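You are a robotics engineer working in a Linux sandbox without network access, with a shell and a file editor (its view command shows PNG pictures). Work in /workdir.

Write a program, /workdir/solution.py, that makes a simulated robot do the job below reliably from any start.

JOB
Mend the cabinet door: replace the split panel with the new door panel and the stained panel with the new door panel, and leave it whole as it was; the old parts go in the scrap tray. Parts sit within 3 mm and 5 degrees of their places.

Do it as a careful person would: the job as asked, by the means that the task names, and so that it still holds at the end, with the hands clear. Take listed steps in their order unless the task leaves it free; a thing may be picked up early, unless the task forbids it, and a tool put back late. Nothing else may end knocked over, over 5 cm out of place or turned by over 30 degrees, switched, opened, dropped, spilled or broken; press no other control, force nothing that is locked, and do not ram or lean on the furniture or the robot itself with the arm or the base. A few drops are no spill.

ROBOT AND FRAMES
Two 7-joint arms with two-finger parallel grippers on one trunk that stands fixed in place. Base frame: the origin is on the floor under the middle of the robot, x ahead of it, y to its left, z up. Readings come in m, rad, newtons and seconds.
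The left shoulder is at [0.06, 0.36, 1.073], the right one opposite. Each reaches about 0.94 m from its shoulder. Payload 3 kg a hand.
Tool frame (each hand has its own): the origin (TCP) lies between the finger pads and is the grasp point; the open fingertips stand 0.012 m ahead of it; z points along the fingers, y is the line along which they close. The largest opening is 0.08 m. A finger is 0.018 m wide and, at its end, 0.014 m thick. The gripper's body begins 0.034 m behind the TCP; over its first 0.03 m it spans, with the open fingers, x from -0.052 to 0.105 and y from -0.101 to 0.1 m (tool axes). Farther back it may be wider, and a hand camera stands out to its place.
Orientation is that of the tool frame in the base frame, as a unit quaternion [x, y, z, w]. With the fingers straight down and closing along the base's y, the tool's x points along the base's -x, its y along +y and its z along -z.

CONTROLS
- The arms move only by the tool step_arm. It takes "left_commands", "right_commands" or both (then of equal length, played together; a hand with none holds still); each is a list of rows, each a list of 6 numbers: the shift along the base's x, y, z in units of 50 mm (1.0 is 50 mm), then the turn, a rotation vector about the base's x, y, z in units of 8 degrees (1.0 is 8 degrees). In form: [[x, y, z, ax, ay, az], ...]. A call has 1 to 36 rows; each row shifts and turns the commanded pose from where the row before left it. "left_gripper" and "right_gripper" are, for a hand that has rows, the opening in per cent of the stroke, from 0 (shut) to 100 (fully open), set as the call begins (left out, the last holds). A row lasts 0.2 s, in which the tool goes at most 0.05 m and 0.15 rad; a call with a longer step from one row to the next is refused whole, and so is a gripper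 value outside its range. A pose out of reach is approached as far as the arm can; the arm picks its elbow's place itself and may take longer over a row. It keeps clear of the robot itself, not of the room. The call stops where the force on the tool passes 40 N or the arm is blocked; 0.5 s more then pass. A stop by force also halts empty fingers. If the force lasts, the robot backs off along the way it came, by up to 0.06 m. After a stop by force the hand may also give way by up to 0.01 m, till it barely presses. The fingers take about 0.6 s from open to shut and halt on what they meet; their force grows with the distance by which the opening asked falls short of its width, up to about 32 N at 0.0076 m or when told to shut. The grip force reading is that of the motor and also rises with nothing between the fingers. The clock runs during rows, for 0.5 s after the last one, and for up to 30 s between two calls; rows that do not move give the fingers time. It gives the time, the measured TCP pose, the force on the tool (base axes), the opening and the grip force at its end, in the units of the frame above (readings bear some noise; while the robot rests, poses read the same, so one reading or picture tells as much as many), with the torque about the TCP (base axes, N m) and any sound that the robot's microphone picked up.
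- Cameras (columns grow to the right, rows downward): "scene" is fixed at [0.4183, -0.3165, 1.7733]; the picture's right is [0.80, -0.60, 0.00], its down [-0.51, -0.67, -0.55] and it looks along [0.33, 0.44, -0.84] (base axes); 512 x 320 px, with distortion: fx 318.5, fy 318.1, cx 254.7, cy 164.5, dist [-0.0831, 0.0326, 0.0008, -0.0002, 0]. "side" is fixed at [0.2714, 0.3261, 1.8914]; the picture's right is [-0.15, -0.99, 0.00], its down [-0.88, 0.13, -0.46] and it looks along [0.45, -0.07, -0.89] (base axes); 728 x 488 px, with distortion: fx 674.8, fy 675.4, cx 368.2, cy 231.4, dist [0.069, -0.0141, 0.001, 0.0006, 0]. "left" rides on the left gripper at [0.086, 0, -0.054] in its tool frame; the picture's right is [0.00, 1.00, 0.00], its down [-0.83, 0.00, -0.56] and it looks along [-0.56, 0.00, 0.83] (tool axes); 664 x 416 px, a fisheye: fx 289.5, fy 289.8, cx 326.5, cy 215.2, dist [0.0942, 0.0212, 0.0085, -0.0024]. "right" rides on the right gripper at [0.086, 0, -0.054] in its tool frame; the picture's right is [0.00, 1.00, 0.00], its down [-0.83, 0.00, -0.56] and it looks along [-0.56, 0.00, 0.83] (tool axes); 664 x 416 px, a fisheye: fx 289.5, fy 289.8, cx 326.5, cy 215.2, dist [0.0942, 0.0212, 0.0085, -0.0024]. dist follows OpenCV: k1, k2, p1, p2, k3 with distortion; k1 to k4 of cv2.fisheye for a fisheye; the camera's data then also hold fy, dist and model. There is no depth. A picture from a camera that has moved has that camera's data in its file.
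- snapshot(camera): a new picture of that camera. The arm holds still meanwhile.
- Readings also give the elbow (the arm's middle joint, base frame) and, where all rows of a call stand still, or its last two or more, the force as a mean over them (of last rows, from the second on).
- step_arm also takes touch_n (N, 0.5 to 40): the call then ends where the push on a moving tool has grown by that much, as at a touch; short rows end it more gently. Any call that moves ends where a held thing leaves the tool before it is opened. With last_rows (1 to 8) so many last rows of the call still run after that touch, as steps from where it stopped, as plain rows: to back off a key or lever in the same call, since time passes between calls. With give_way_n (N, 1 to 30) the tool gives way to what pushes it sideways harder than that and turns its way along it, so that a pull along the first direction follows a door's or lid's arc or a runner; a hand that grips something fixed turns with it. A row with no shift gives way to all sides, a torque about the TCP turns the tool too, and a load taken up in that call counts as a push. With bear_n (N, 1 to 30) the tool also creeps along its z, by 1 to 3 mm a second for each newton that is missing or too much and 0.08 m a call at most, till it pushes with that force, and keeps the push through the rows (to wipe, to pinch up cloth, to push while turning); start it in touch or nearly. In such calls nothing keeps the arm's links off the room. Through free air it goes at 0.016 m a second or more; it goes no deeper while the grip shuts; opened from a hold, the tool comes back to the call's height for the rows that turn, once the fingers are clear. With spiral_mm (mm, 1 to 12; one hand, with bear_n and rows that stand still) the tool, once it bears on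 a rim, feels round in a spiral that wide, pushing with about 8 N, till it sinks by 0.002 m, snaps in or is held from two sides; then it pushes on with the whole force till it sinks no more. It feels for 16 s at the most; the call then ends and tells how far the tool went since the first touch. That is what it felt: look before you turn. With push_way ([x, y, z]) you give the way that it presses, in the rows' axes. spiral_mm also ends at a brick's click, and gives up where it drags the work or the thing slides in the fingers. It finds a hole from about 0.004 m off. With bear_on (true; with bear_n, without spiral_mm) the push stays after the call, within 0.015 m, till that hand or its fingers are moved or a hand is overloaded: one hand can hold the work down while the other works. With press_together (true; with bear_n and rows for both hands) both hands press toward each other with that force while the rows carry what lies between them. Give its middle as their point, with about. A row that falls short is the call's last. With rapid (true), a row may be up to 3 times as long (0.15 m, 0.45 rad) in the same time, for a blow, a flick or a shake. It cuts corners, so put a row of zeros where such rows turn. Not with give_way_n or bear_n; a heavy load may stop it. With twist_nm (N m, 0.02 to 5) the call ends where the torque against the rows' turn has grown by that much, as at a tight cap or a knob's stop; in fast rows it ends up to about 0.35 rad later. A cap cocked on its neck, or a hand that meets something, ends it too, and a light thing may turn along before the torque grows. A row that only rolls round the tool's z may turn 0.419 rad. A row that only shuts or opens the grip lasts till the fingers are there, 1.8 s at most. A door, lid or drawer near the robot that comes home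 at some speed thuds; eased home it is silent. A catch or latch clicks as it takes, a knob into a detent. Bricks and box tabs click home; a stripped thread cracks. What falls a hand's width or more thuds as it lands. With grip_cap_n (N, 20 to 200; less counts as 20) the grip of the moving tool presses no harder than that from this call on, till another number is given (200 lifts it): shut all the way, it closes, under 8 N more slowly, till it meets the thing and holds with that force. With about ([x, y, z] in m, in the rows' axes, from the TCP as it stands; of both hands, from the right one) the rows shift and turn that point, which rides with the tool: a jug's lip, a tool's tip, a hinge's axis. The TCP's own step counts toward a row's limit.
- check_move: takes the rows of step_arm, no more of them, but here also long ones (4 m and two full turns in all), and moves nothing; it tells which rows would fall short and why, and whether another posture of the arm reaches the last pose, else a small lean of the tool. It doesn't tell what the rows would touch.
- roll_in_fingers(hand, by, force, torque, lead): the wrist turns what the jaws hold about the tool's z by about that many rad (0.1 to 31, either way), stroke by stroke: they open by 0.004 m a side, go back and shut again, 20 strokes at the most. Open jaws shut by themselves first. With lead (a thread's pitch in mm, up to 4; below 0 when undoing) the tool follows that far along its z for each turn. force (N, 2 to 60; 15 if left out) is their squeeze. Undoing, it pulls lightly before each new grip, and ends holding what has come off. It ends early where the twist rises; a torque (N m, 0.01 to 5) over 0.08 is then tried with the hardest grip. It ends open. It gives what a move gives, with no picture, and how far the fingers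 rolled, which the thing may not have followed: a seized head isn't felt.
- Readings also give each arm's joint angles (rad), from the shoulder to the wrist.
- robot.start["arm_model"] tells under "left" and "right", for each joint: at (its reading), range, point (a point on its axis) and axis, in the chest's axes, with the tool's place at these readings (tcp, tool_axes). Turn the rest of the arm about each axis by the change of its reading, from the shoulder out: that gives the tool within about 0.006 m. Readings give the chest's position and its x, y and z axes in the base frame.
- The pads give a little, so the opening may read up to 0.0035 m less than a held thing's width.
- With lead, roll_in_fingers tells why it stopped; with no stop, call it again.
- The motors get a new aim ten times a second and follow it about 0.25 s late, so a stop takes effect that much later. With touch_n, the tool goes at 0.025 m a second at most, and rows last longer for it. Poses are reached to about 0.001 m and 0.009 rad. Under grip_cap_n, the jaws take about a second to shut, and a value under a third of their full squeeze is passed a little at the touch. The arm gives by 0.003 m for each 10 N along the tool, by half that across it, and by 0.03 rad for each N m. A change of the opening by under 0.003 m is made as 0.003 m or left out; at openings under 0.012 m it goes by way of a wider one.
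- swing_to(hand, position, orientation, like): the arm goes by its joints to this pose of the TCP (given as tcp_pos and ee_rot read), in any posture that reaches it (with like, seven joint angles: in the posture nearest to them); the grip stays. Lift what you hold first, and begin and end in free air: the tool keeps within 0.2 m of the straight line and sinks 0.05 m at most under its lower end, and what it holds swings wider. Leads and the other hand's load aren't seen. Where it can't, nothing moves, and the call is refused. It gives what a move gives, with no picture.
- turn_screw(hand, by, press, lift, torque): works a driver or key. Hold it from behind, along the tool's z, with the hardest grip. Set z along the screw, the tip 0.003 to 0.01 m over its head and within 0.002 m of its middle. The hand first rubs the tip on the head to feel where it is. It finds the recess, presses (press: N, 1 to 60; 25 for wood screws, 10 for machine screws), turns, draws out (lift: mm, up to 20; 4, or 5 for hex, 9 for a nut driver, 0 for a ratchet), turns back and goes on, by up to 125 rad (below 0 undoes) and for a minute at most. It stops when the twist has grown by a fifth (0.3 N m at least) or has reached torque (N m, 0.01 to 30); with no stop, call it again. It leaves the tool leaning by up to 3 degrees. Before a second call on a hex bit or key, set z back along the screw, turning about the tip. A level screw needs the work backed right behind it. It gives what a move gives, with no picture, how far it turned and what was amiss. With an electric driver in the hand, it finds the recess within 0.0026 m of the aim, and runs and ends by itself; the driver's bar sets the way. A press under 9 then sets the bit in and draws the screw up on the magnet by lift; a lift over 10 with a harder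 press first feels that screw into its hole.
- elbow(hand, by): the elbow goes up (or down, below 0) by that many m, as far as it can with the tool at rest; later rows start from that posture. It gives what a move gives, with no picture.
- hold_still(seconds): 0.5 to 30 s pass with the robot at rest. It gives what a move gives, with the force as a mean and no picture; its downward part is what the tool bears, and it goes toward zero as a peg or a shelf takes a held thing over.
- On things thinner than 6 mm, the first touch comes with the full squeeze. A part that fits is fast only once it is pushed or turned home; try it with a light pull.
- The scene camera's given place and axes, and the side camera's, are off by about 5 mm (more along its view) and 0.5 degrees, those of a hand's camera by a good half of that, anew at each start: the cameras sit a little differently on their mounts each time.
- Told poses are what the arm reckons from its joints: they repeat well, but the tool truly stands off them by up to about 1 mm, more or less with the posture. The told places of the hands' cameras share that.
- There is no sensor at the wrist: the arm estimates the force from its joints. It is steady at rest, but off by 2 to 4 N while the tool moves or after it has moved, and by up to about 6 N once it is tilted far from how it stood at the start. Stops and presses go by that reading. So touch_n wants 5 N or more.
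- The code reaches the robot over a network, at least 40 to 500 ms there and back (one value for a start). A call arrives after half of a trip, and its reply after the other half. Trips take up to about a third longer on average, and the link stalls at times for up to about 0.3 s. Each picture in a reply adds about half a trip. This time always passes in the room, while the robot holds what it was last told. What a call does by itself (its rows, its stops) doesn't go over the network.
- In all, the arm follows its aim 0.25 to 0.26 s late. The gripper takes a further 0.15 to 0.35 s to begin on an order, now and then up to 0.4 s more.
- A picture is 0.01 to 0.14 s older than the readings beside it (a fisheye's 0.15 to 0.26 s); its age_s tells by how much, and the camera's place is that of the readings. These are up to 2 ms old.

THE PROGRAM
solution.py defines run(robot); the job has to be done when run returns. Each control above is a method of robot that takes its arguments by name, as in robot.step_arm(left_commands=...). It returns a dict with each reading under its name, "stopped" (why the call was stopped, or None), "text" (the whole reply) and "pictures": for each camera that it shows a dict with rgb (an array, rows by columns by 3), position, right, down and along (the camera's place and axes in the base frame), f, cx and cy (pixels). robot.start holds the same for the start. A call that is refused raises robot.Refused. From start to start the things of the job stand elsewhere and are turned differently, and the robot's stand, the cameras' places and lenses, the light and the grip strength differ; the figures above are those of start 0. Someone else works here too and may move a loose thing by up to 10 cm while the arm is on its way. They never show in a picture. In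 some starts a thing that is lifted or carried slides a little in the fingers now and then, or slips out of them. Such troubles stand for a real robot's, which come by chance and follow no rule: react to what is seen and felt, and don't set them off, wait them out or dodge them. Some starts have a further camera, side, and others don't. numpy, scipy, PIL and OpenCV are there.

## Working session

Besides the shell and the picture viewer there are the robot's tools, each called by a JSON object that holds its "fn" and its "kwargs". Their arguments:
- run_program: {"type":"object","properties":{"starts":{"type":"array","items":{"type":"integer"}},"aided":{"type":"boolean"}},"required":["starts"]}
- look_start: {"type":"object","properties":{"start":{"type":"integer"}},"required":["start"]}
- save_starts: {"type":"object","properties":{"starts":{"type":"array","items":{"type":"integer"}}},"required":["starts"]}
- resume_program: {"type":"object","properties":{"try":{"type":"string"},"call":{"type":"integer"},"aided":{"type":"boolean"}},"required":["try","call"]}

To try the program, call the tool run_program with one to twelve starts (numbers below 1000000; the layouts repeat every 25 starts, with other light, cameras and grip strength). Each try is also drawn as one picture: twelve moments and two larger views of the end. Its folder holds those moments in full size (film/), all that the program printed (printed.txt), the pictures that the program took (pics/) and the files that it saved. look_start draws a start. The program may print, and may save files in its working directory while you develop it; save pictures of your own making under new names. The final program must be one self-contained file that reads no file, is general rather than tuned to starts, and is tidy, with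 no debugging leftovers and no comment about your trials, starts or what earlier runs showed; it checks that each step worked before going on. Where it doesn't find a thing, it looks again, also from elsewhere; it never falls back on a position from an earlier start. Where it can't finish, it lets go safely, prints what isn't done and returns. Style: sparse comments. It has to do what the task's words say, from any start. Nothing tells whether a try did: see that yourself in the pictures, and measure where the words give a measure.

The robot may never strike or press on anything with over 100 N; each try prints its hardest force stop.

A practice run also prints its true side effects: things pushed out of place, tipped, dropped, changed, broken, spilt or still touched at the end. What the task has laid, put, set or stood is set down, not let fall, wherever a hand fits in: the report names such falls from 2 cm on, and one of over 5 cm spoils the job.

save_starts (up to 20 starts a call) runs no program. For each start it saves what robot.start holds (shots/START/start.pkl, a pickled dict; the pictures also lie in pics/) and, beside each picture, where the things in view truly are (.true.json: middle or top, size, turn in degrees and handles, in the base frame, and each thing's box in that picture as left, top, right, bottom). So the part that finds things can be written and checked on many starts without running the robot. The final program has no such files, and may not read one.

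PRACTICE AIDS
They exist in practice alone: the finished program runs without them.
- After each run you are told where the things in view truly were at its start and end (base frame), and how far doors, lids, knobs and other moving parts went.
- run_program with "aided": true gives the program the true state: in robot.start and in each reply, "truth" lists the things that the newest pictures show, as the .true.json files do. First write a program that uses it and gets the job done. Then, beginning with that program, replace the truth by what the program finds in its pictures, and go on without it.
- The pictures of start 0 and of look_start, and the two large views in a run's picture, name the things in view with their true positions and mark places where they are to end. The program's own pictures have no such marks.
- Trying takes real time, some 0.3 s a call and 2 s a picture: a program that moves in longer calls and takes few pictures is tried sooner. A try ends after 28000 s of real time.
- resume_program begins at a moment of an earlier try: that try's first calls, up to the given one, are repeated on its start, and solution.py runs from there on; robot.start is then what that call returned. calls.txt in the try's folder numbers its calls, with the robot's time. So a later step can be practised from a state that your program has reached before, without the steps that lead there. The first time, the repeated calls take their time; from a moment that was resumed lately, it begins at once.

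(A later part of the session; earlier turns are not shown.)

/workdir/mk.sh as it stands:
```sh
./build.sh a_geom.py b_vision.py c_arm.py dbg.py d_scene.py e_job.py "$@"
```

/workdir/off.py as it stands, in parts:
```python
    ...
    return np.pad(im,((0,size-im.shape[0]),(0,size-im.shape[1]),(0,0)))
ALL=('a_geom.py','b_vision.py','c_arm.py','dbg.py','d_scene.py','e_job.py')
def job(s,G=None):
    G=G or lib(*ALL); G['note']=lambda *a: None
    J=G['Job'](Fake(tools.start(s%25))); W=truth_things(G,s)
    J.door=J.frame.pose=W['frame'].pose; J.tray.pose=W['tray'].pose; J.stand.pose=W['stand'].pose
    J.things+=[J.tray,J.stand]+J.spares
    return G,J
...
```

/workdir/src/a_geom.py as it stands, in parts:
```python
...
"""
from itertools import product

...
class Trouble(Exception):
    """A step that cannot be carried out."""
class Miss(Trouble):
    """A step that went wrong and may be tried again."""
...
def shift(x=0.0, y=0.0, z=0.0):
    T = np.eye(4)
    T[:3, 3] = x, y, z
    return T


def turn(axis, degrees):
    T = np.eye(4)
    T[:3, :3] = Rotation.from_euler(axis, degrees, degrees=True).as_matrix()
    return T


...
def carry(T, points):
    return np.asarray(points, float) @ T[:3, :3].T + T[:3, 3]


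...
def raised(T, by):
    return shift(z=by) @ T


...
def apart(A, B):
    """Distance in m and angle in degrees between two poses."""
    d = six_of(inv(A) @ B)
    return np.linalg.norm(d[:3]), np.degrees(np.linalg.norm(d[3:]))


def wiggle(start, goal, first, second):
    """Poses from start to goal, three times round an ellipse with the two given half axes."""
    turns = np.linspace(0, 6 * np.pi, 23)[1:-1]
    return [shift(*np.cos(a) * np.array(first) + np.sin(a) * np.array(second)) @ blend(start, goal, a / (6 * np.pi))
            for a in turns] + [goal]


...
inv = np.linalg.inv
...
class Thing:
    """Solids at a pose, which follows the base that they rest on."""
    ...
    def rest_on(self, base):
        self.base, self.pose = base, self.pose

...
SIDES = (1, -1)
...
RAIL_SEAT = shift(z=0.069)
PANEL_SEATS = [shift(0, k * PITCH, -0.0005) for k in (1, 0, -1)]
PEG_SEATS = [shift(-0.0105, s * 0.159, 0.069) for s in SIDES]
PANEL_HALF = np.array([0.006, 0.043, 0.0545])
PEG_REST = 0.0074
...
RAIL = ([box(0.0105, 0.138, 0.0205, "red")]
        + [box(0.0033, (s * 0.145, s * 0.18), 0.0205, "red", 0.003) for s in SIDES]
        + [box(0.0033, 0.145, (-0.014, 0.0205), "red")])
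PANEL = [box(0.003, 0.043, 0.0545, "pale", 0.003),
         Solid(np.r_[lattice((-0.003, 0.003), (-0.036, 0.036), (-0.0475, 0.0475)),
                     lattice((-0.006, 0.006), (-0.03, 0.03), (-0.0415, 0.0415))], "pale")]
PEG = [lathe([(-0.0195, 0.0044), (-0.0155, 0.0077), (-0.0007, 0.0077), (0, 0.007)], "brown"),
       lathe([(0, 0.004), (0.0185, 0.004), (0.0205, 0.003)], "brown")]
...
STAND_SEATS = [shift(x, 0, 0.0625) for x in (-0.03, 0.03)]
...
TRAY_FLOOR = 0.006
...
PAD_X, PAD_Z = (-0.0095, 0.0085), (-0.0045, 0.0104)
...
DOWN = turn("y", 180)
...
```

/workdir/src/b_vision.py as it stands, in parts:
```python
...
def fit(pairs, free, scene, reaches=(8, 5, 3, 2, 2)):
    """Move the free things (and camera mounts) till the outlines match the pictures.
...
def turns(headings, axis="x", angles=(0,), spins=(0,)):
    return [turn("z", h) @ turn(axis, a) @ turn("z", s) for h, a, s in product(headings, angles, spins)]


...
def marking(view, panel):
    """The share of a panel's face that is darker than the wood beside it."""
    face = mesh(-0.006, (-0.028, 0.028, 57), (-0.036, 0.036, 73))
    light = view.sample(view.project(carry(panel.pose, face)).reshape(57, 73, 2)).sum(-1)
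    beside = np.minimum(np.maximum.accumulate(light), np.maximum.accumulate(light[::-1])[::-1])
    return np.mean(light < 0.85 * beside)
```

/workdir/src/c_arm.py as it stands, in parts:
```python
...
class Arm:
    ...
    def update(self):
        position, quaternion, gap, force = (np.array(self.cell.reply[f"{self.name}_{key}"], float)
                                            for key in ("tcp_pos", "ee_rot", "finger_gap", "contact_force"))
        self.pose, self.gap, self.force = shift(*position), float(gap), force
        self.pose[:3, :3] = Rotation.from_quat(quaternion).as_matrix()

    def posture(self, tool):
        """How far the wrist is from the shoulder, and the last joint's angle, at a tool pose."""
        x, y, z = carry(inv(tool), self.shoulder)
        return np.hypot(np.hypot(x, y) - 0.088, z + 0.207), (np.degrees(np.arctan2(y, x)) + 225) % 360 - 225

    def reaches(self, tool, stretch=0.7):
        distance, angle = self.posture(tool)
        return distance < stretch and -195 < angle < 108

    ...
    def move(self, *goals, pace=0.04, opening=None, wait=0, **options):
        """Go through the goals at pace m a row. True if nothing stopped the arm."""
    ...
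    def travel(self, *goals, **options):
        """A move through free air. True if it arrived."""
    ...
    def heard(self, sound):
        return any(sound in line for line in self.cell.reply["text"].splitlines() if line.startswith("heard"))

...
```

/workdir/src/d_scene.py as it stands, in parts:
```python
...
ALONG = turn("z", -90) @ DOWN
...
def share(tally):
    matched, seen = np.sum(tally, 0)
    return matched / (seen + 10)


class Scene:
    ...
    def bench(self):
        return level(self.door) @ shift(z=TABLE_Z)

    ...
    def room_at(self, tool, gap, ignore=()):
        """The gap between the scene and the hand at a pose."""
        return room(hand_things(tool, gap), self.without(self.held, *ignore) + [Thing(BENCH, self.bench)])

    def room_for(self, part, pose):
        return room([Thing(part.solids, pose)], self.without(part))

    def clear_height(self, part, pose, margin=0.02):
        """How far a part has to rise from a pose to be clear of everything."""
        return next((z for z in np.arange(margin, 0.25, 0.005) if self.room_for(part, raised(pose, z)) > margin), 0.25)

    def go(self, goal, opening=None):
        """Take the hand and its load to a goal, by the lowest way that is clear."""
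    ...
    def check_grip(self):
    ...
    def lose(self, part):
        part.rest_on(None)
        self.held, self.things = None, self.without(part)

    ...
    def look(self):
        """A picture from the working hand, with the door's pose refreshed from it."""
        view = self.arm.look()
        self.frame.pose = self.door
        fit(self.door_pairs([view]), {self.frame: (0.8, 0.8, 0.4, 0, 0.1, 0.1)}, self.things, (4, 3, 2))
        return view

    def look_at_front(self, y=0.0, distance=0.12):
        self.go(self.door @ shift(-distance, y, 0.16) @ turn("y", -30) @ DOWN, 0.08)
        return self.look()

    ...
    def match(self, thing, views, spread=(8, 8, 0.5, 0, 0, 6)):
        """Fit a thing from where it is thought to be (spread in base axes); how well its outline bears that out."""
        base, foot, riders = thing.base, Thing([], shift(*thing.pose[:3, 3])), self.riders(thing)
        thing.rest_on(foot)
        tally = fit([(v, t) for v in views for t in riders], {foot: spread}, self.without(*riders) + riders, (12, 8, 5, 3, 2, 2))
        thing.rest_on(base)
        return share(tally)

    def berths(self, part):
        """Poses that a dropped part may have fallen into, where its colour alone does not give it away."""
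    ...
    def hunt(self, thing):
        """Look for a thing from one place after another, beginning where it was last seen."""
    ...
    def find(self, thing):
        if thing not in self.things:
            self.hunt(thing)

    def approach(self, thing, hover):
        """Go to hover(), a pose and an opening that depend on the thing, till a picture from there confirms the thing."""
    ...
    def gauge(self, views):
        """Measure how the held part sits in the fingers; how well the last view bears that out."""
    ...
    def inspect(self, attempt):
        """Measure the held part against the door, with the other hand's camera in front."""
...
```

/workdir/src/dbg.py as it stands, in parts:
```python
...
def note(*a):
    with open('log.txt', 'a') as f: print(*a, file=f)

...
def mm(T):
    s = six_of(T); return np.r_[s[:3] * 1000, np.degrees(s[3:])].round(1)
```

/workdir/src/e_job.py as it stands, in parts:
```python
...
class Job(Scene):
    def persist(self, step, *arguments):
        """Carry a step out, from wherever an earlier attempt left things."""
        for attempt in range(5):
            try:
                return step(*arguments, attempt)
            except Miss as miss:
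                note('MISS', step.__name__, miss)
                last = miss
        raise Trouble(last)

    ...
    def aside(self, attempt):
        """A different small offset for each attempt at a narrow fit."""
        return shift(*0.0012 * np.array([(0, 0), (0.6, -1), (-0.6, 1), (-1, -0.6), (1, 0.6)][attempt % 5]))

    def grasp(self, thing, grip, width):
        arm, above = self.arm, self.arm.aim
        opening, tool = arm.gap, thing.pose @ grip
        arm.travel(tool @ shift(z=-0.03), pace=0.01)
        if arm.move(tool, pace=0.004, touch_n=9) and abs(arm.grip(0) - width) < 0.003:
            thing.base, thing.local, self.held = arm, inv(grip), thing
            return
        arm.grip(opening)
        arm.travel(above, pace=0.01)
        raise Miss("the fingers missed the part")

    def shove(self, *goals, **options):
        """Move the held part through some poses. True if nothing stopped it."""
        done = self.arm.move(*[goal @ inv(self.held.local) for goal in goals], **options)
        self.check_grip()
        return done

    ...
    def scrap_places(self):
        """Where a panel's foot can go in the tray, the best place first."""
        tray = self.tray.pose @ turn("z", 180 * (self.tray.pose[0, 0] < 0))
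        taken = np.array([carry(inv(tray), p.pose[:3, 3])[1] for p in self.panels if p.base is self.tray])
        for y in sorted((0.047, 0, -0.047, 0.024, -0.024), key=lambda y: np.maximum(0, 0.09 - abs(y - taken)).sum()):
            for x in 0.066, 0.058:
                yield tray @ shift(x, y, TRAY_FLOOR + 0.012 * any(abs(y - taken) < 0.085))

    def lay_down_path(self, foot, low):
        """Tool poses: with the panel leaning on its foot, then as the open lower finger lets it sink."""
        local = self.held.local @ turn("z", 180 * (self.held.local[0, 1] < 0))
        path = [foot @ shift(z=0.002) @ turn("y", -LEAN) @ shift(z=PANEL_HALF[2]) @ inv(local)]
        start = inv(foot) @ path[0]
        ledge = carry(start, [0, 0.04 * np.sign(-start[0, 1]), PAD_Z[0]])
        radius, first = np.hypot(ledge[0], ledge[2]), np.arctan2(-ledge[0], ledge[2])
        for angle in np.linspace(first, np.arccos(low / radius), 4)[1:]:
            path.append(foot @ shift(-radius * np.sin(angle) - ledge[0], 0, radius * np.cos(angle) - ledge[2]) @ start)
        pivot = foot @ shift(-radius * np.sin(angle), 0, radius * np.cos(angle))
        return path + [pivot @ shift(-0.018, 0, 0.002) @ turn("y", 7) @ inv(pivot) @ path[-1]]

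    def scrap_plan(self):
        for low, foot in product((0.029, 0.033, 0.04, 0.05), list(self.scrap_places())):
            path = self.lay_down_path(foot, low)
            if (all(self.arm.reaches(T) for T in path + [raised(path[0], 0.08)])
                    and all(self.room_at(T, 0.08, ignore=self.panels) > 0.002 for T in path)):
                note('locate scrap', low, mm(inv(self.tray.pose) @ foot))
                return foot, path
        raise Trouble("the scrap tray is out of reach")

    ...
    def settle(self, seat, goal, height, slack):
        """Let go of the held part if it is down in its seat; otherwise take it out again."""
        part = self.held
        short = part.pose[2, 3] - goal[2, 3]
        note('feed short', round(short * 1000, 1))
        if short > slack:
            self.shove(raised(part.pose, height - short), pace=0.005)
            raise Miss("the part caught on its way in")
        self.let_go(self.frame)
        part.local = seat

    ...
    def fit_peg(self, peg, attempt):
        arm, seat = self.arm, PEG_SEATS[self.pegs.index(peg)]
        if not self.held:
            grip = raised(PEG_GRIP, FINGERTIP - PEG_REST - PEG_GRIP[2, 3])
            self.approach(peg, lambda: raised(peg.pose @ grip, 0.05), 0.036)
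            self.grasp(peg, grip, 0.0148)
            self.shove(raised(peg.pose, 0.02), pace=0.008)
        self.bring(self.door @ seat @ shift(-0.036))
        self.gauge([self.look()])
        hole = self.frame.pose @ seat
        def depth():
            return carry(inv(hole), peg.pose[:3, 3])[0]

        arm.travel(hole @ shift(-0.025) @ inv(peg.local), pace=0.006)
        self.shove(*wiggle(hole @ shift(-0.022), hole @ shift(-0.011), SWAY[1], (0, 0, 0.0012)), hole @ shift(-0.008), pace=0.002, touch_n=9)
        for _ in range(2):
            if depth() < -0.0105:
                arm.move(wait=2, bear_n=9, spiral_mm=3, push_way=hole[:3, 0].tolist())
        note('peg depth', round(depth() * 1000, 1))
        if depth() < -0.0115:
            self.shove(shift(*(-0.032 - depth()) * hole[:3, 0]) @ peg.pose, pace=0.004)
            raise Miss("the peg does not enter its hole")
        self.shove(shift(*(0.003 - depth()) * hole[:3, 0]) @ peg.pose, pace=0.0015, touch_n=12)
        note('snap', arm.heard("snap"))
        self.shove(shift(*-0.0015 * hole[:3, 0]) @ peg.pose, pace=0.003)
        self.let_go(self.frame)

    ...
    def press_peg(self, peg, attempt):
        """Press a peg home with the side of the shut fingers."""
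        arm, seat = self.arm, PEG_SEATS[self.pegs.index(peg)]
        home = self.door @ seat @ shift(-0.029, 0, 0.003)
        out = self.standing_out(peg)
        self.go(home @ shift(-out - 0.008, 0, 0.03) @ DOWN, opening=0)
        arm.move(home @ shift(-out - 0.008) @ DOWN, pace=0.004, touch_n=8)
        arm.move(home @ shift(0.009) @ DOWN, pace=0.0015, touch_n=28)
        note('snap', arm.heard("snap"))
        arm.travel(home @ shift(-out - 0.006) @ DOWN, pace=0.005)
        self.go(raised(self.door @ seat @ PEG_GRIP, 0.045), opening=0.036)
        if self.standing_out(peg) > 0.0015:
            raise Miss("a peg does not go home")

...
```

```bash
cd /workdir && cat > src/e_hand.py <<'E'


# ---------------------------------------------------------------- handling

FINGERTIP = 0.0135
SPARE = 0.022
PEG_GRIP = shift(-0.0125, 0, 0.003) @ DOWN


def grips_from_top(top, width, depths, offsets, tilts):
    """Grips on the faces of an upright part, as (tool pose, width), the deepest and straightest first."""
    def cost(choice):
        depth, offset, tilt, yaw = choice
        return -250 * depth + 50 * abs(offset) + abs(tilt - 0.1) / 15 + yaw / 400

    return [(turn("z", yaw) @ shift(0, offset, top - depth) @ turn("x", tilt) @ ALONG, width)
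            for depth, offset, tilt, yaw in sorted(product(depths, offsets, tilts, (0, 180)), key=cost)]


def peg_grip(yaw, tilt):
    """A grip on a lying peg. A slanting one squares the peg up as the fingers shut."""
    slant, tip = abs(np.sin(np.radians(yaw))), np.radians(tilt)
    x, width = (-0.0125, 0.0148) if slant < 0.1 else (-0.009, 0.023) if slant < 0.9 else (0.0005, 0.04)
    return shift(x, 0, FINGERTIP * np.cos(tip) + 0.009 * abs(np.sin(tip)) - PEG_REST) @ turn("z", yaw) @ turn("y", tilt) @ DOWN, width


PEG_GRIPS = [peg_grip(yaw, tilt) for tilt in (0, -30, 30, -45, 45) for yaw in (0, 180, 90, -90, 30, -30, 150, -150, 50, -50, 130, -130)]
RAIL_GRIPS = grips_from_top(0.0205, 0.021, (0.025, 0.018, 0.012), (0, 0.03, -0.03), (0, 20, -20))
PANEL_GRIPS = grips_from_top(PANEL_HALF[2], 0.012, (0.027, 0.023, 0.018, 0.012), (0, 0.012, -0.012, 0.019, -0.019), (0, 12, 20, -12))


class Handler(Scene):
    """Picking parts up and putting them down."""

    def suits(self, tool, gap, ignore=(), stretch=0.705):
        return all(self.arm.reaches(T, stretch) and self.room_at(T, gap, ignore) > 0.0015
                   for T in (tool, tool @ shift(z=-0.02), tool @ shift(z=-0.05)))

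    def choose(self, part, seat=None):
        """The best grip that is clear and within reach where the part lies, and at its seat if one is given."""
        if part.solids is PEG:
            grips = [(PEG_GRIP, 0.0145)] if part.base is self.frame else PEG_GRIPS
        else:
            grips = RAIL_GRIPS if part.solids is RAIL else PANEL_GRIPS
            twins = turns((0, 180), "x", (0, 180) if part.solids is PANEL else (0,))
            part.pose = max((part.pose @ twin for twin in twins), key=lambda T: 4 * T[2, 2] - 2 * T[0, 2] + T[0, 0] + T[2, 0])
        for stretch, (grip, width) in product((0.69, 0.705), grips):
            if self.suits(part.pose @ grip, width + SPARE, [part], stretch) and (
                    seat is None or any(self.suits(self.door @ seat @ T @ grip, width + SPARE, [part]) for T in turns((0, 180)))):
                return grip, width
        raise Trouble("a part lies where the fingers cannot take it")

    def grasp(self, part, seat=None):
        def hover():
            grip, width = self.choose(part, seat)
            return part.pose @ grip @ shift(z=-0.065), width + SPARE

        arm = self.arm
        self.find(part)
        view = self.approach(part.base or part, hover)
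        if part.base is self.stand and share(fit([(view, part)], {part: (0.7, 5, 0.5, 0, 0.7, 0.7)}, self.things)) < 0.35:
            self.lose(part)
            raise Miss("a new panel is not in the stand")
        if part.base is self.frame and part.solids is PEG:
            self.standing_out(part, view)
        grip, width = self.choose(part, seat)
        tool = part.pose @ grip
        note('grip', mm(grip @ inv(ALONG)), width)
        arm.travel(tool @ shift(z=-0.04), pace=0.01, opening=width + SPARE)
        if arm.move(tool, pace=0.004, touch_n=9) and abs(arm.grip(0) - width) < 0.003:
            part.base, part.local, self.held, self.held_gap = arm, inv(grip), part, arm.gap
            return
        arm.grip(width + SPARE)
        arm.travel(tool @ shift(z=-0.065), pace=0.01)
        if part.base is self.frame and arm.gap < 0.003:
            self.lose(part)
        raise Miss("the fingers missed the part")

    def pick(self, part, seat=None):
        """Have a part in the hand, clear of everything."""
        if self.held is not part:
            self.grasp(part, seat)
            if not self.shove(raised(part.pose, self.clear_height(part, part.pose)), pace=0.006):
                raise Miss("a part caught as it was lifted")

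    def shove(self, *goals, **options):
        """Move the held part through some poses. True if nothing stopped it."""
        done = self.arm.move(*[goal @ inv(self.held.local) for goal in goals], **options)
        self.check_grip()
        return done

    def bring(self, goal):
        local = self.held.local
        self.go(goal @ inv(local))
        if self.held.local is not local:
            self.go(goal @ inv(self.held.local))

    def let_go(self, base=None):
        self.held.rest_on(base)
        self.held = None
        self.arm.grip(self.arm.gap + SPARE)
        self.arm.travel(self.arm.aim @ shift(z=-0.06), pace=0.01)

    def resting_places(self, part):
        if part.solids is PANEL:
            return [self.stand.pose @ seat @ T for T in turns((0, 180)) for seat in STAND_SEATS]
        if part.solids is RAIL:
            return [self.bench @ shift(-0.123, y, 0.021) @ T for T in turns((0, 180)) for y in (0, -0.03, 0.03, -0.06, 0.06, -0.09, 0.09)]
        side = SIDES[self.pegs.index(part)]
        return [self.bench @ shift(x, side * y, PEG_REST) for x in (-0.08, -0.122) for y in (0.12, 0.08, 0.16, 0.05, 0.2)]

    def set_down(self):
        """Put the held part on the first of its resting places that is free."""
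        part, arm = self.held, self.arm

        def tool_at(place):
            tool = place @ inv(part.local)
            return raised(tool, max(0, self.bench[2, 3] + FINGERTIP - tool[2, 3]))

        for place in self.resting_places(part):
            if self.room_for(part, place) < (0.0005 if part.solids is PANEL else 0.004) or not self.suits(tool_at(place), arm.gap + SPARE):
                continue
            above = raised(place, self.clear_height(part, place))
            self.bring(above)
            if part.solids is not PANEL:
                self.gauge([self.look()])
            tool = tool_at(place)
            if arm.move(above @ inv(part.local), raised(tool, 0.01), pace=0.005, touch_n=8):
                arm.move(tool, pace=0.002, touch_n=7)
            self.check_grip()
            if arm.pose[2, 3] > tool[2, 3] + 0.004:
                self.shove(above, pace=0.005)
                continue
            self.let_go()
            part.pose = place
            score = self.match(part, [self.look()])
            note('match set', round(score, 2), mm(inv(place) @ part.pose))
            if score < 0.5:
                self.hunt(part)
            return
        raise Trouble("there is no free place to put a part down")

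    def standing_out(self, peg, view):
        """How far a peg in the door stands out of its seat."""
        seat, found = PEG_SEATS[self.pegs.index(peg)], []
        for peg.pose in self.berths(peg):
            found.append((share(fit([(view, peg)], {peg: (3, 0, 0, 0, 0, 0)}, self.things)), peg.local))
        score, peg.local = max(found, key=lambda f: f[0])
        note('peg out', round(score, 2), mm(inv(seat) @ peg.local)[0])
        if score < 0.3:
            self.lose(peg)
            raise Miss("a peg is not in its hole")
        return seat[0, 3] - peg.local[0, 3]

    def stand_down(self):
        """Put down whatever is held, and take the hand away."""
        arm = self.arm
        with suppress(Trouble):
            if self.held:
                self.set_down()
        with suppress(Trouble):
            if self.held:
                arm.move(raised(arm.aim, self.bench[2, 3] - arm.aim[2, 3]), pace=0.004, touch_n=6)
                self.let_go()
            arm.travel(raised(arm.aim, max(0, 1.08 - arm.aim[2, 3])), pace=0.02)
E
cat > src/f_job.py <<'E'


# ---------------------------------------------------------------- the job

LEAN = 30
SWAY = (0.0012, 0, 0), (0, 0.0012, 0)
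MARKED = 0.03


class Job(Handler):
    def persist(self, step, *arguments):
        """Carry a step out, from wherever an earlier attempt left things."""
        for attempt in range(8):
            try:
                return step(*arguments, attempt)
            except Miss as miss:
                note('MISS', step.__name__, miss)
                last = miss
        raise Trouble(last)

    def aside(self, attempt):
        """A different small offset for each attempt at a narrow fit."""
        return 0.0012 * np.array([(0, 0), (0.5, -1), (-0.5, 1), (0, 0), (-1, -0.5), (1, 0.5), (0, -2), (0, 2)][attempt])

    def find_damage(self, attempt):
        """The seats of the split and the stained panel."""
        view = self.look_at_front((0, 0.04, -0.04)[attempt % 3])
        marks = [marking(view, panel) for panel in self.panels]
        note('marks', np.round(marks, 3), 'door', mm(self.door), 'mounts', mm(self.arm.mount.pose), mm(self.eye.mount.pose))
        sound, split, stained = np.argsort(marks)
        if not marks[sound] < MARKED < marks[split]:
            raise Miss("the damaged panels cannot be told from the sound one")
        return split, stained

    # Opening the door

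    def in_hole(self, peg):
        if peg is not self.held:
            self.find(peg)
            x, y, z = carry(inv(self.frame.pose @ PEG_SEATS[self.pegs.index(peg)]), peg.pose[:3, 3])
            peg.rest_on(self.frame if x > -0.02 and np.hypot(y, z) < 0.006 else None)
        return peg.base is self.frame

    def draw_peg(self, peg, attempt):
        if self.in_hole(peg):
            self.grasp(peg)
            if not self.shove(self.door @ PEG_SEATS[self.pegs.index(peg)] @ shift(-0.032), pace=0.003):
                self.let_go(self.frame)
                raise Miss("a peg does not come out")
        self.pick(peg)
        self.set_down()

    def lift_rail(self, attempt):
        self.find(self.rail)
        if self.held or self.rail.pose[2, 3] > self.bench[2, 3] + 0.07:
            self.pick(self.rail)
            self.set_down()

    def line_up(self, seat, attempt):
        """Bring the held part over its seat and measure it there. Gives its pose when seated, if the hand fits there."""
        part = self.held

        def fitting():
            return [T for T in turns((0, 180)) if self.suits(self.door @ seat @ T @ inv(part.local), self.arm.gap + SPARE)]

        facing = (fitting() + [np.eye(4)])[0]
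        self.bring(raised(self.door @ seat @ facing, self.clear_height(part, self.door @ seat, 0.028)))
        self.inspect(attempt)
        if not any(np.allclose(T, facing) for T in fitting()):
            self.set_down()
            raise Miss("the part had shifted in the fingers")
        return self.frame.pose @ seat @ facing

    def scrap_places(self):
        """Where a panel's foot can go in the tray, the best place first."""
        tray = self.tray.pose @ turn("z", 180 * (self.tray.pose[0, 0] < 0))
        taken = np.array([carry(inv(tray), p.pose[:3, 3])[1] for p in self.panels if p.base is self.tray])
        for y in sorted((0.047, 0, -0.047, 0.024, -0.024), key=lambda y: np.maximum(0, 0.09 - abs(y - taken)).sum()):
            for x in 0.066, 0.058:
                yield tray @ shift(x, y, TRAY_FLOOR + 0.012 * any(abs(y - taken) < 0.085))

    def lay_down_path(self, foot, low):
        """Tool poses: with the panel leaning on its foot, then as the open lower finger lets it sink."""
        local = self.held.local @ turn("z", 180 * (self.held.local[0, 1] < 0))
        path = [foot @ shift(z=0.002) @ turn("y", -LEAN) @ shift(z=PANEL_HALF[2]) @ inv(local)]
        start = inv(foot) @ path[0]
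        ledge = carry(start, [0, 0.04 * np.sign(-start[0, 1]), PAD_Z[0]])
        radius, first = np.hypot(ledge[0], ledge[2]), np.arctan2(-ledge[0], ledge[2])
        for angle in np.linspace(first, np.arccos(low / radius), 4)[1:]:
            path.append(foot @ shift(-radius * np.sin(angle) - ledge[0], 0, radius * np.cos(angle) - ledge[2]) @ start)
        pivot = foot @ shift(-radius * np.sin(angle), 0, radius * np.cos(angle))
        overhang = max(2 * PANEL_HALF[2] - radius, 0)
        return path + [pivot @ shift(-0.013 - overhang, 0, 0.002) @ turn("y", 7) @ inv(pivot) @ path[-1]]

    def scrap_plan(self):
        for low, foot in product((0.029, 0.033, 0.04, 0.05), list(self.scrap_places())):
            path = self.lay_down_path(foot, low)
            if (all(self.arm.reaches(T) for T in path + [raised(path[0], 0.08)])
                    and all(self.room_at(T, 0.08, ignore=self.panels) > 0.002 for T in path)):
                note('locate scrap', low, mm(inv(self.tray.pose) @ foot))
                return foot, path
        raise Trouble("the scrap tray is out of reach")

    def in_tray(self, panel):
        self.find(panel)
        inside = panel is not self.held and (abs(carry(inv(self.tray.pose), panel.pose[:3, 3])) < (0.06, 0.08, 0.04)).all()
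        if inside:
            panel.rest_on(self.tray)
        return inside

    def scrap(self, index, attempt):
        arm, panel, seat = self.arm, self.panels[index], PANEL_SEATS[index]
        if self.in_tray(panel):
            return
        self.pick(panel)
        self.bring(raised(self.door @ seat, self.clear_height(panel, self.door @ seat)))
        self.inspect(attempt)
        self.approach(self.tray, lambda: [raised(self.scrap_plan()[1][0], 0.08)])
        foot, path = self.scrap_plan()
        if arm.move(raised(path[0], 0.012), pace=0.01, touch_n=8):
            arm.move(path[0], pace=0.002, touch_n=6)
        self.check_grip()
        note('feed tray', round(1000 * (arm.pose[2, 3] - path[0][2, 3]), 1))
        if arm.pose[2, 3] > path[0][2, 3] + 0.03:
            arm.travel(raised(path[0], 0.08), pace=0.01)
            raise Miss("the panel does not come down in the tray")
        panel.rest_on(None)
        self.held = None
        for opening in 0.03, 0.055, 0.08:
            arm.move(opening=opening, wait=1)
        arm.move(*path[1:], pace=0.004, touch_n=10, wait=2)
        arm.travel(raised(arm.aim, 0.09), pace=0.02)
        panel.pose = foot @ shift(-PANEL_HALF[2], 0, PANEL_HALF[0]) @ turn("y", -90)
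        score = self.match(panel, [self.look()], (8, 8, 3, 3, 3, 6))
        note('match tray', round(score, 2), mm(inv(foot) @ panel.pose)[:3])
        if score < 0.45:
            self.lose(panel)
        if not self.in_tray(panel):
            raise Miss("an old panel is not in the tray")

    # Closing it

    def settle(self, seat, goal, height, slack):
        """Let go of the held part if it is down in its seat; otherwise take it out again."""
        part = self.held
        short = part.pose[2, 3] - goal[2, 3]
        note('feed short', round(short * 1000, 1))
        if short > slack:
            self.shove(raised(part.pose, height - short), pace=0.005)
            raise Miss("the part caught on its way in")
        self.let_go(self.frame)
        part.local = seat

    def seated(self, part, seat, view):
        """Whether a view of the door's front shows a part down in its seat."""
        found = []
        for height in 0, 0.007, 0.016:
            part.local = raised(seat, height)
            found.append((share(fit([(view, part)], {part: (0, 0.5, 4, 2, 0, 0)}, self.things)), part.local))
        score, part.local = max(found, key=lambda f: f[0])
        distance, angle = apart(seat, part.local)
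        note('seated', round(score, 2), mm(inv(seat) @ part.local))
        if score < 0.35:
            self.lose(part)
        return score >= 0.35 and distance < 0.0035 and angle < 3

    def fit_panel(self, panel, index, attempt):
        seat = PANEL_SEATS[index]
        self.pick(panel, seat)
        goal, side = self.line_up(seat, attempt), np.sign(seat[1, 3])
        # The panel's foot passes the stile's top, the muntins' tops and the end of the stile's slot.
        entries = [(0.149, 0.141, 0), (0.113, 0.106, 0.0003), (0.106, 0.098, -0.0008)] if side else [(0.113, 0.104, 0)]
        aim, path = shift(*self.aside(attempt)) @ goal, []
        for top, bottom, y in entries:
            path += [shift(0, side * y, top) @ aim] + wiggle(shift(0, side * y, top) @ aim, shift(0, side * y, bottom) @ aim, *SWAY)
        self.arm.travel(raised(path[0], 0.005) @ inv(panel.local), pace=0.01)
        self.shove(*path, raised(aim, -0.0015), pace=0.003, touch_n=9)
        self.settle(seat, goal, entries[0][0] + 0.005, 0.0045)
        if not self.seated(panel, seat, self.look_at_front(seat[1, 3])):
            raise Miss("a new panel is not down in its seat")
        panel.local = seat

    def fit_rail(self, attempt):
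        rail = self.rail
        self.pick(rail, RAIL_SEAT)
        goal = self.line_up(RAIL_SEAT, attempt)
        aim = shift(self.aside(attempt)[0]) @ self.frame.pose @ RAIL_SEAT
        facing = inv(self.frame.pose @ RAIL_SEAT) @ goal

        def pose(y, height, tilt):
            return aim @ shift(0, y, height) @ turn("x", tilt) @ facing

        # One end goes in first and is drawn against its stile, which lines the other end up.
        self.arm.travel(pose(0.003, 0.059, 3) @ inv(rail.local), pace=0.01)
        if self.shove(*wiggle(pose(0.003, 0.055, 3), pose(0.003, 0.046, 3), *SWAY), pose(0.003, 0.042, 3), pace=0.002, touch_n=9):
            self.shove(pose(-0.0018, 0.042, 3), pace=0.0006, touch_n=6)
            y = carry(inv(aim), rail.pose[:3, 3])[1] - 0.0005
            note('rail y', round(y * 1000, 1))
            self.shove(*wiggle(pose(y, 0.042, 3), pose(y, 0.035, 0), SWAY[0], (0, 0, 0)), pose(y + 0.0005, -0.0015, 0), pace=0.002, touch_n=12)
        self.gauge([self.look()])
        self.settle(RAIL_SEAT, goal, 0.06, 0.002)
        if not self.seated(rail, RAIL_SEAT, self.look_at_front()):
            raise Miss("the rail is not down in its seat")
        rail.local = RAIL_SEAT

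    def start_peg(self, peg):
        """Take a peg from the bench and push it into its hole as far as the grip will."""
        arm, seat = self.arm, PEG_SEATS[self.pegs.index(peg)]
        self.pick(peg)
        if apart(peg.local, inv(PEG_GRIP))[1] > 20:
            self.set_down()
            raise Miss("a peg had to be taken anew")
        self.bring(self.door @ seat @ shift(-0.036))
        self.gauge([self.look()])
        hole = self.frame.pose @ seat

        def depth():
            return carry(inv(hole), peg.pose[:3, 3])[0]

        def along(distance):
            return shift(*distance * hole[:3, 0]) @ peg.pose

        arm.travel(hole @ shift(-0.025) @ inv(peg.local), pace=0.006)
        self.shove(*wiggle(hole @ shift(-0.022), hole @ shift(-0.011), SWAY[1], (0, 0, 0.0012)), hole @ shift(-0.008), pace=0.002, touch_n=9)
        for _ in range(2):
            if depth() < -0.0105:
                arm.move(wait=2, bear_n=9, spiral_mm=3, push_way=hole[:3, 0].tolist())
        self.check_grip()
        note('peg depth', round(depth() * 1000, 1))
        if depth() < -0.0115:
            self.shove(along(-0.032 - depth()), pace=0.004)
            raise Miss("a peg does not enter its hole")
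        self.shove(along(0.003 - depth()), pace=0.0015, touch_n=12)
        note('snap', arm.heard("snap"))
        self.shove(along(-0.0015), pace=0.003)
        self.let_go(self.frame)

    def fit_peg(self, peg, attempt):
        arm, seat = self.arm, PEG_SEATS[self.pegs.index(peg)]
        if not self.in_hole(peg):
            self.start_peg(peg)
        above = raised(self.door @ seat @ PEG_GRIP, 0.055)
        self.go(above, 0.036)
        # The side of the shut fingers presses it home.
        home, back = self.frame.pose @ seat @ shift(-0.029, 0, 0.003), self.standing_out(peg, self.look()) + 0.008
        self.go(home @ shift(-back, 0, 0.03) @ DOWN, 0)
        if arm.move(home @ shift(-back) @ DOWN, pace=0.004, touch_n=8):
            arm.move(home @ shift(0.009) @ DOWN, pace=0.0015, touch_n=28)
            note('snap', arm.heard("snap"))
        arm.travel(home @ shift(-back, 0, 0.01) @ DOWN, pace=0.005)
        self.go(above, 0.036)
        if self.standing_out(peg, self.look()) > 0.0015:
            raise Miss("a peg does not go home")

    def check_door(self, attempt):
        view = self.look_at_front((0, 0.04, -0.04)[attempt % 3], 0.14)
        marks = [marking(view, Thing(PANEL, self.frame.pose @ seat)) for seat in PANEL_SEATS]
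        note('marks', np.round(marks, 3))
        if max(marks) > MARKED:
            raise Miss("a panel in the door does not look sound")

    def steps(self):
        """The job's steps, as (what it is, method, arguments)."""
        split, stained = self.persist(self.find_damage)
        first, second = sorted(self.spares, key=lambda p: p.pose[0, 3])
        return [("draw the first peg", self.draw_peg, self.pegs[0]),
                ("draw the second peg", self.draw_peg, self.pegs[1]),
                ("lift the rail off", self.lift_rail),
                ("scrap the split panel", self.scrap, split),
                ("fit the first new panel", self.fit_panel, first, split),
                ("scrap the stained panel", self.scrap, stained),
                ("fit the second new panel", self.fit_panel, second, stained),
                ("put the rail back", self.fit_rail),
                ("put the first peg back", self.fit_peg, self.pegs[0]),
                ("put the second peg back", self.fit_peg, self.pegs[1]),
                ("check the door", self.check_door)]

    def mend(self):
        steps = [("find the parts and mend the door",)]
        try:
            self.persist(self.survey)
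            steps = self.steps()
            while steps:
                self.persist(*steps[0][1:])
                steps.pop(0)
        except Trouble as trouble:
            self.stand_down()
            print(f"Stopped because {trouble}. Not done: {', '.join(step[0] for step in steps)}.")


def run(robot):
    Job(robot).mend()
E
git rm -q --cached x 2>/dev/null; mv src/e_job.py bak/e_job_v2.py
sed -i 's/^from itertools import product/from contextlib import suppress\nfrom itertools import product/' src/a_geom.py
echo './build.sh a_geom.py b_vision.py c_arm.py dbg.py d_scene.py e_hand.py f_job.py "$@"' > mk.sh
sed -i "s/'d_scene.py','e_job.py')/'d_scene.py','e_hand.py','f_job.py')/" off.py
./mk.sh && cat > /tmp/t16.py <<'E'
import sys,time; sys.path.insert(0,'/workdir')
from off import *
G=None
def gs(g): m=mm(g@inv(ALONG)); R=(g@inv(ALONG))[:3,:3]; return 'd%.0f y%.0f t%.0f %s'%(54.5-m[2],m[1],np.degrees(np.arcsin(R[1,2])),'F' if R[0,0]<0 else '')
for s in range(25):
    G,J=job(s,G); globals().update({k:v for k,v in G.items() if not k.startswith('__')})
    out=[]; t0=time.time()
    if s==0: print(mm(J.choose(J.rail)[0]), mm(J.choose(J.pegs[0])[0]), J.clear_height(J.rail,J.rail.pose))
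    J.rail.base=None; J.rail.pose=J.bench@shift(-.123,0,.021)
    for g,y in zip(J.pegs,(.12,-.12)): g.base=None; g.pose=J.bench@shift(-.08,y,.0074)
    for i,q in zip((0,1),sorted(J.spares,key=lambda p:p.pose[0,3])):
        p=J.panels[i]; grip,w=J.choose(p)
        if s==0: out.append(gs(grip))
        p.base,p.local,J.held=J.arm,inv(grip),p
        try:
            foot,path=J.scrap_plan(); out.append('tray%s'%mm(inv(J.tray.pose)@foot)[:3].round().astype(int)+' low %.0f'%(1000*(path[-2][2,3]-foot[2,3])))
            p.base=J.tray; p.pose=foot @ shift(-PANEL_HALF[2], 0, PANEL_HALF[0]) @ turn("y", -90)
        except Trouble as t: out.append('FAIL'); p.base=J.tray; p.pose=J.tray.pose
        J.held=None
        try:
            g,w=J.choose(q,PANEL_SEATS[i]); out.append(gs(g)+' %.3f'%J.arm.posture(q.pose@g)[0]); q.base=J.frame; q.local=PANEL_SEATS[i]
        except Trouble as t: out.append('FAIL')
    if s==0: print(mm(J.choose(J.rail,RAIL_SEAT)[0])); J.rail.pose=J.door@RAIL_SEAT; print(mm(J.choose(J.pegs[0])[0]))
    print(s,' | '.join(out),'%.1fs'%(time.time()-t0))
E
python3 /tmp/t16.py
```

```text
[  0.    0.   -4.5 127.3 127.3  -0. ] [-12.5   0.    3.    0.  180.    0. ] 0.06500000000000002
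[  0.    0.   -4.5 127.3 127.3  -0. ]
[-12.5   0.    6.1   0.  180.    0. ]
0 d27 y-19 t0 F | tray[58 47  6] low 49 | d27 y19 t0  0.624 | d27 y0 t0  | tray[ 66 -24  18] low 45 | d27 y0 t0  0.659 0.4s
1 tray[58 47  6] low 49 | d27 y19 t0  0.636 | tray[ 66 -24  18] low 45 | d27 y0 t0  0.674 0.3s
2 tray[58  0  6] low 49 | d27 y19 t0  0.587 | tray[ 66 -47  18] low 45 | d27 y0 t0  0.627 0.3s
3 tray[58 47  6] low 49 | d27 y19 t0  0.578 | tray[ 66 -24  18] low 45 | d27 y0 t0  0.638 0.3s
4 tray[58  0  6] low 49 | d27 y19 t0  0.525 | tray[66 24 18] low 45 | d27 y0 t0  0.554 0.3s
5 tray[58  0  6] low 49 | d27 y19 t0  0.526 | tray[66 47 18] low 45 | d27 y0 t0  0.583 0.3s
6 tray[58 47  6] low 49 | d27 y19 t0  0.534 | tray[ 66 -24  18] low 45 | d27 y0 t0  0.596 0.3s
7 tray[58 47  6] low 49 | d27 y19 t0  0.554 | tray[ 66 -24  18] low 45 | d27 y0 t0  0.612 0.3s
8 tray[58  0  6] low 49 | d27 y19 t0  0.683 | tray[66 47 18] low 45 | d23 y-19 t-12  0.689 0.3s
9 tray[58 24  6] low 49 | d27 y19 t0  0.501 | tray[66 47 18] low 45 | d27 y0 t0  0.563 0.3s
10 tray[58 47  6] low 49 | d27 y19 t0  0.590 | tray[ 66 -24  18] low 45 | d27 y0 t0  0.628 0.3s
11 tray[58 47  6] low 49 | d27 y19 t0  0.606 | tray[ 66 -24  18] low 45 | d27 y0 t0  0.642 0.3s
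12 tray[58 47  6] low 49 | d27 y19 t0  0.617 | tray[ 66 -24  18] low 45 | d27 y0 t0  0.650 0.3s
13 tray[58 47  6] low 49 | d27 y19 t0  0.552 | tray[ 66 -24  18] low 45 | d27 y0 t0  0.604 0.3s
14 tray[58 47  6] low 49 | d27 y19 t0  0.609 | tray[ 66 -24  18] low 45 | d27 y0 t0  0.635 0.3s
15 tray[58 47  6] low 49 | d27 y19 t0  0.585 | tray[ 58 -24  18] low 45 | d27 y0 t0  0.642 0.3s
16 tray[58 47  6] low 49 | d27 y19 t0  0.515 | tray[66  0 18] low 45 | d27 y0 t0  0.562 0.3s
17 tray[58  0  6] low 49 | d27 y19 t0  0.597 | tray[ 66 -47  18] low 45 | d27 y0 t0  0.614 0.3s
18 tray[58 47  6] low 49 | d27 y19 t0  0.653 | tray[ 66 -24  18] low 45 | d27 y0 t-12  0.703 0.3s
19 tray[58 47  6] low 49 | d27 y19 t0  0.616 | tray[ 66 -24  18] low 45 | d27 y0 t0  0.646 0.3s
20 tray[58 47  6] low 49 | d27 y19 t0  0.627 | tray[ 66 -24  18] low 45 | d27 y0 t0  0.689 0.3s
21 tray[58  0  6] low 49 | d27 y19 t0  0.519 | tray[66 47 18] low 45 | d27 y0 t0  0.568 0.3s
22 tray[58 47  6] low 49 | d27 y19 t0  0.681 | tray[58 24 18] low 45 | d23 y-19 t-12  0.689 0.3s
23 tray[58  0  6] low 49 | d27 y19 t0  0.590 | tray[ 66 -47  18] low 45 | d27 y0 t0  0.649 0.3s
24 tray[58 47  6] low 49 | d27 y19 t0  0.673 | tray[ 66 -24  18] low 45 | d23 y-12 t-12  0.687 0.4s
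```

```bash
cd /workdir && wc -l src/*.py && cat mk.sh && ls runs | tail -5
```

```text
  233 src/a_geom.py
  288 src/b_vision.py
  101 src/c_arm.py
  260 src/d_scene.py
   30 src/dbg.py
  165 src/e_hand.py
  292 src/f_job.py
   15 src/t_survey.py
   17 src/z_dev.py
 1401 total
./build.sh a_geom.py b_vision.py c_arm.py dbg.py d_scene.py e_hand.py f_job.py "$@"
019_start17
019_start18
019_start19
019_start20
019_start21
```

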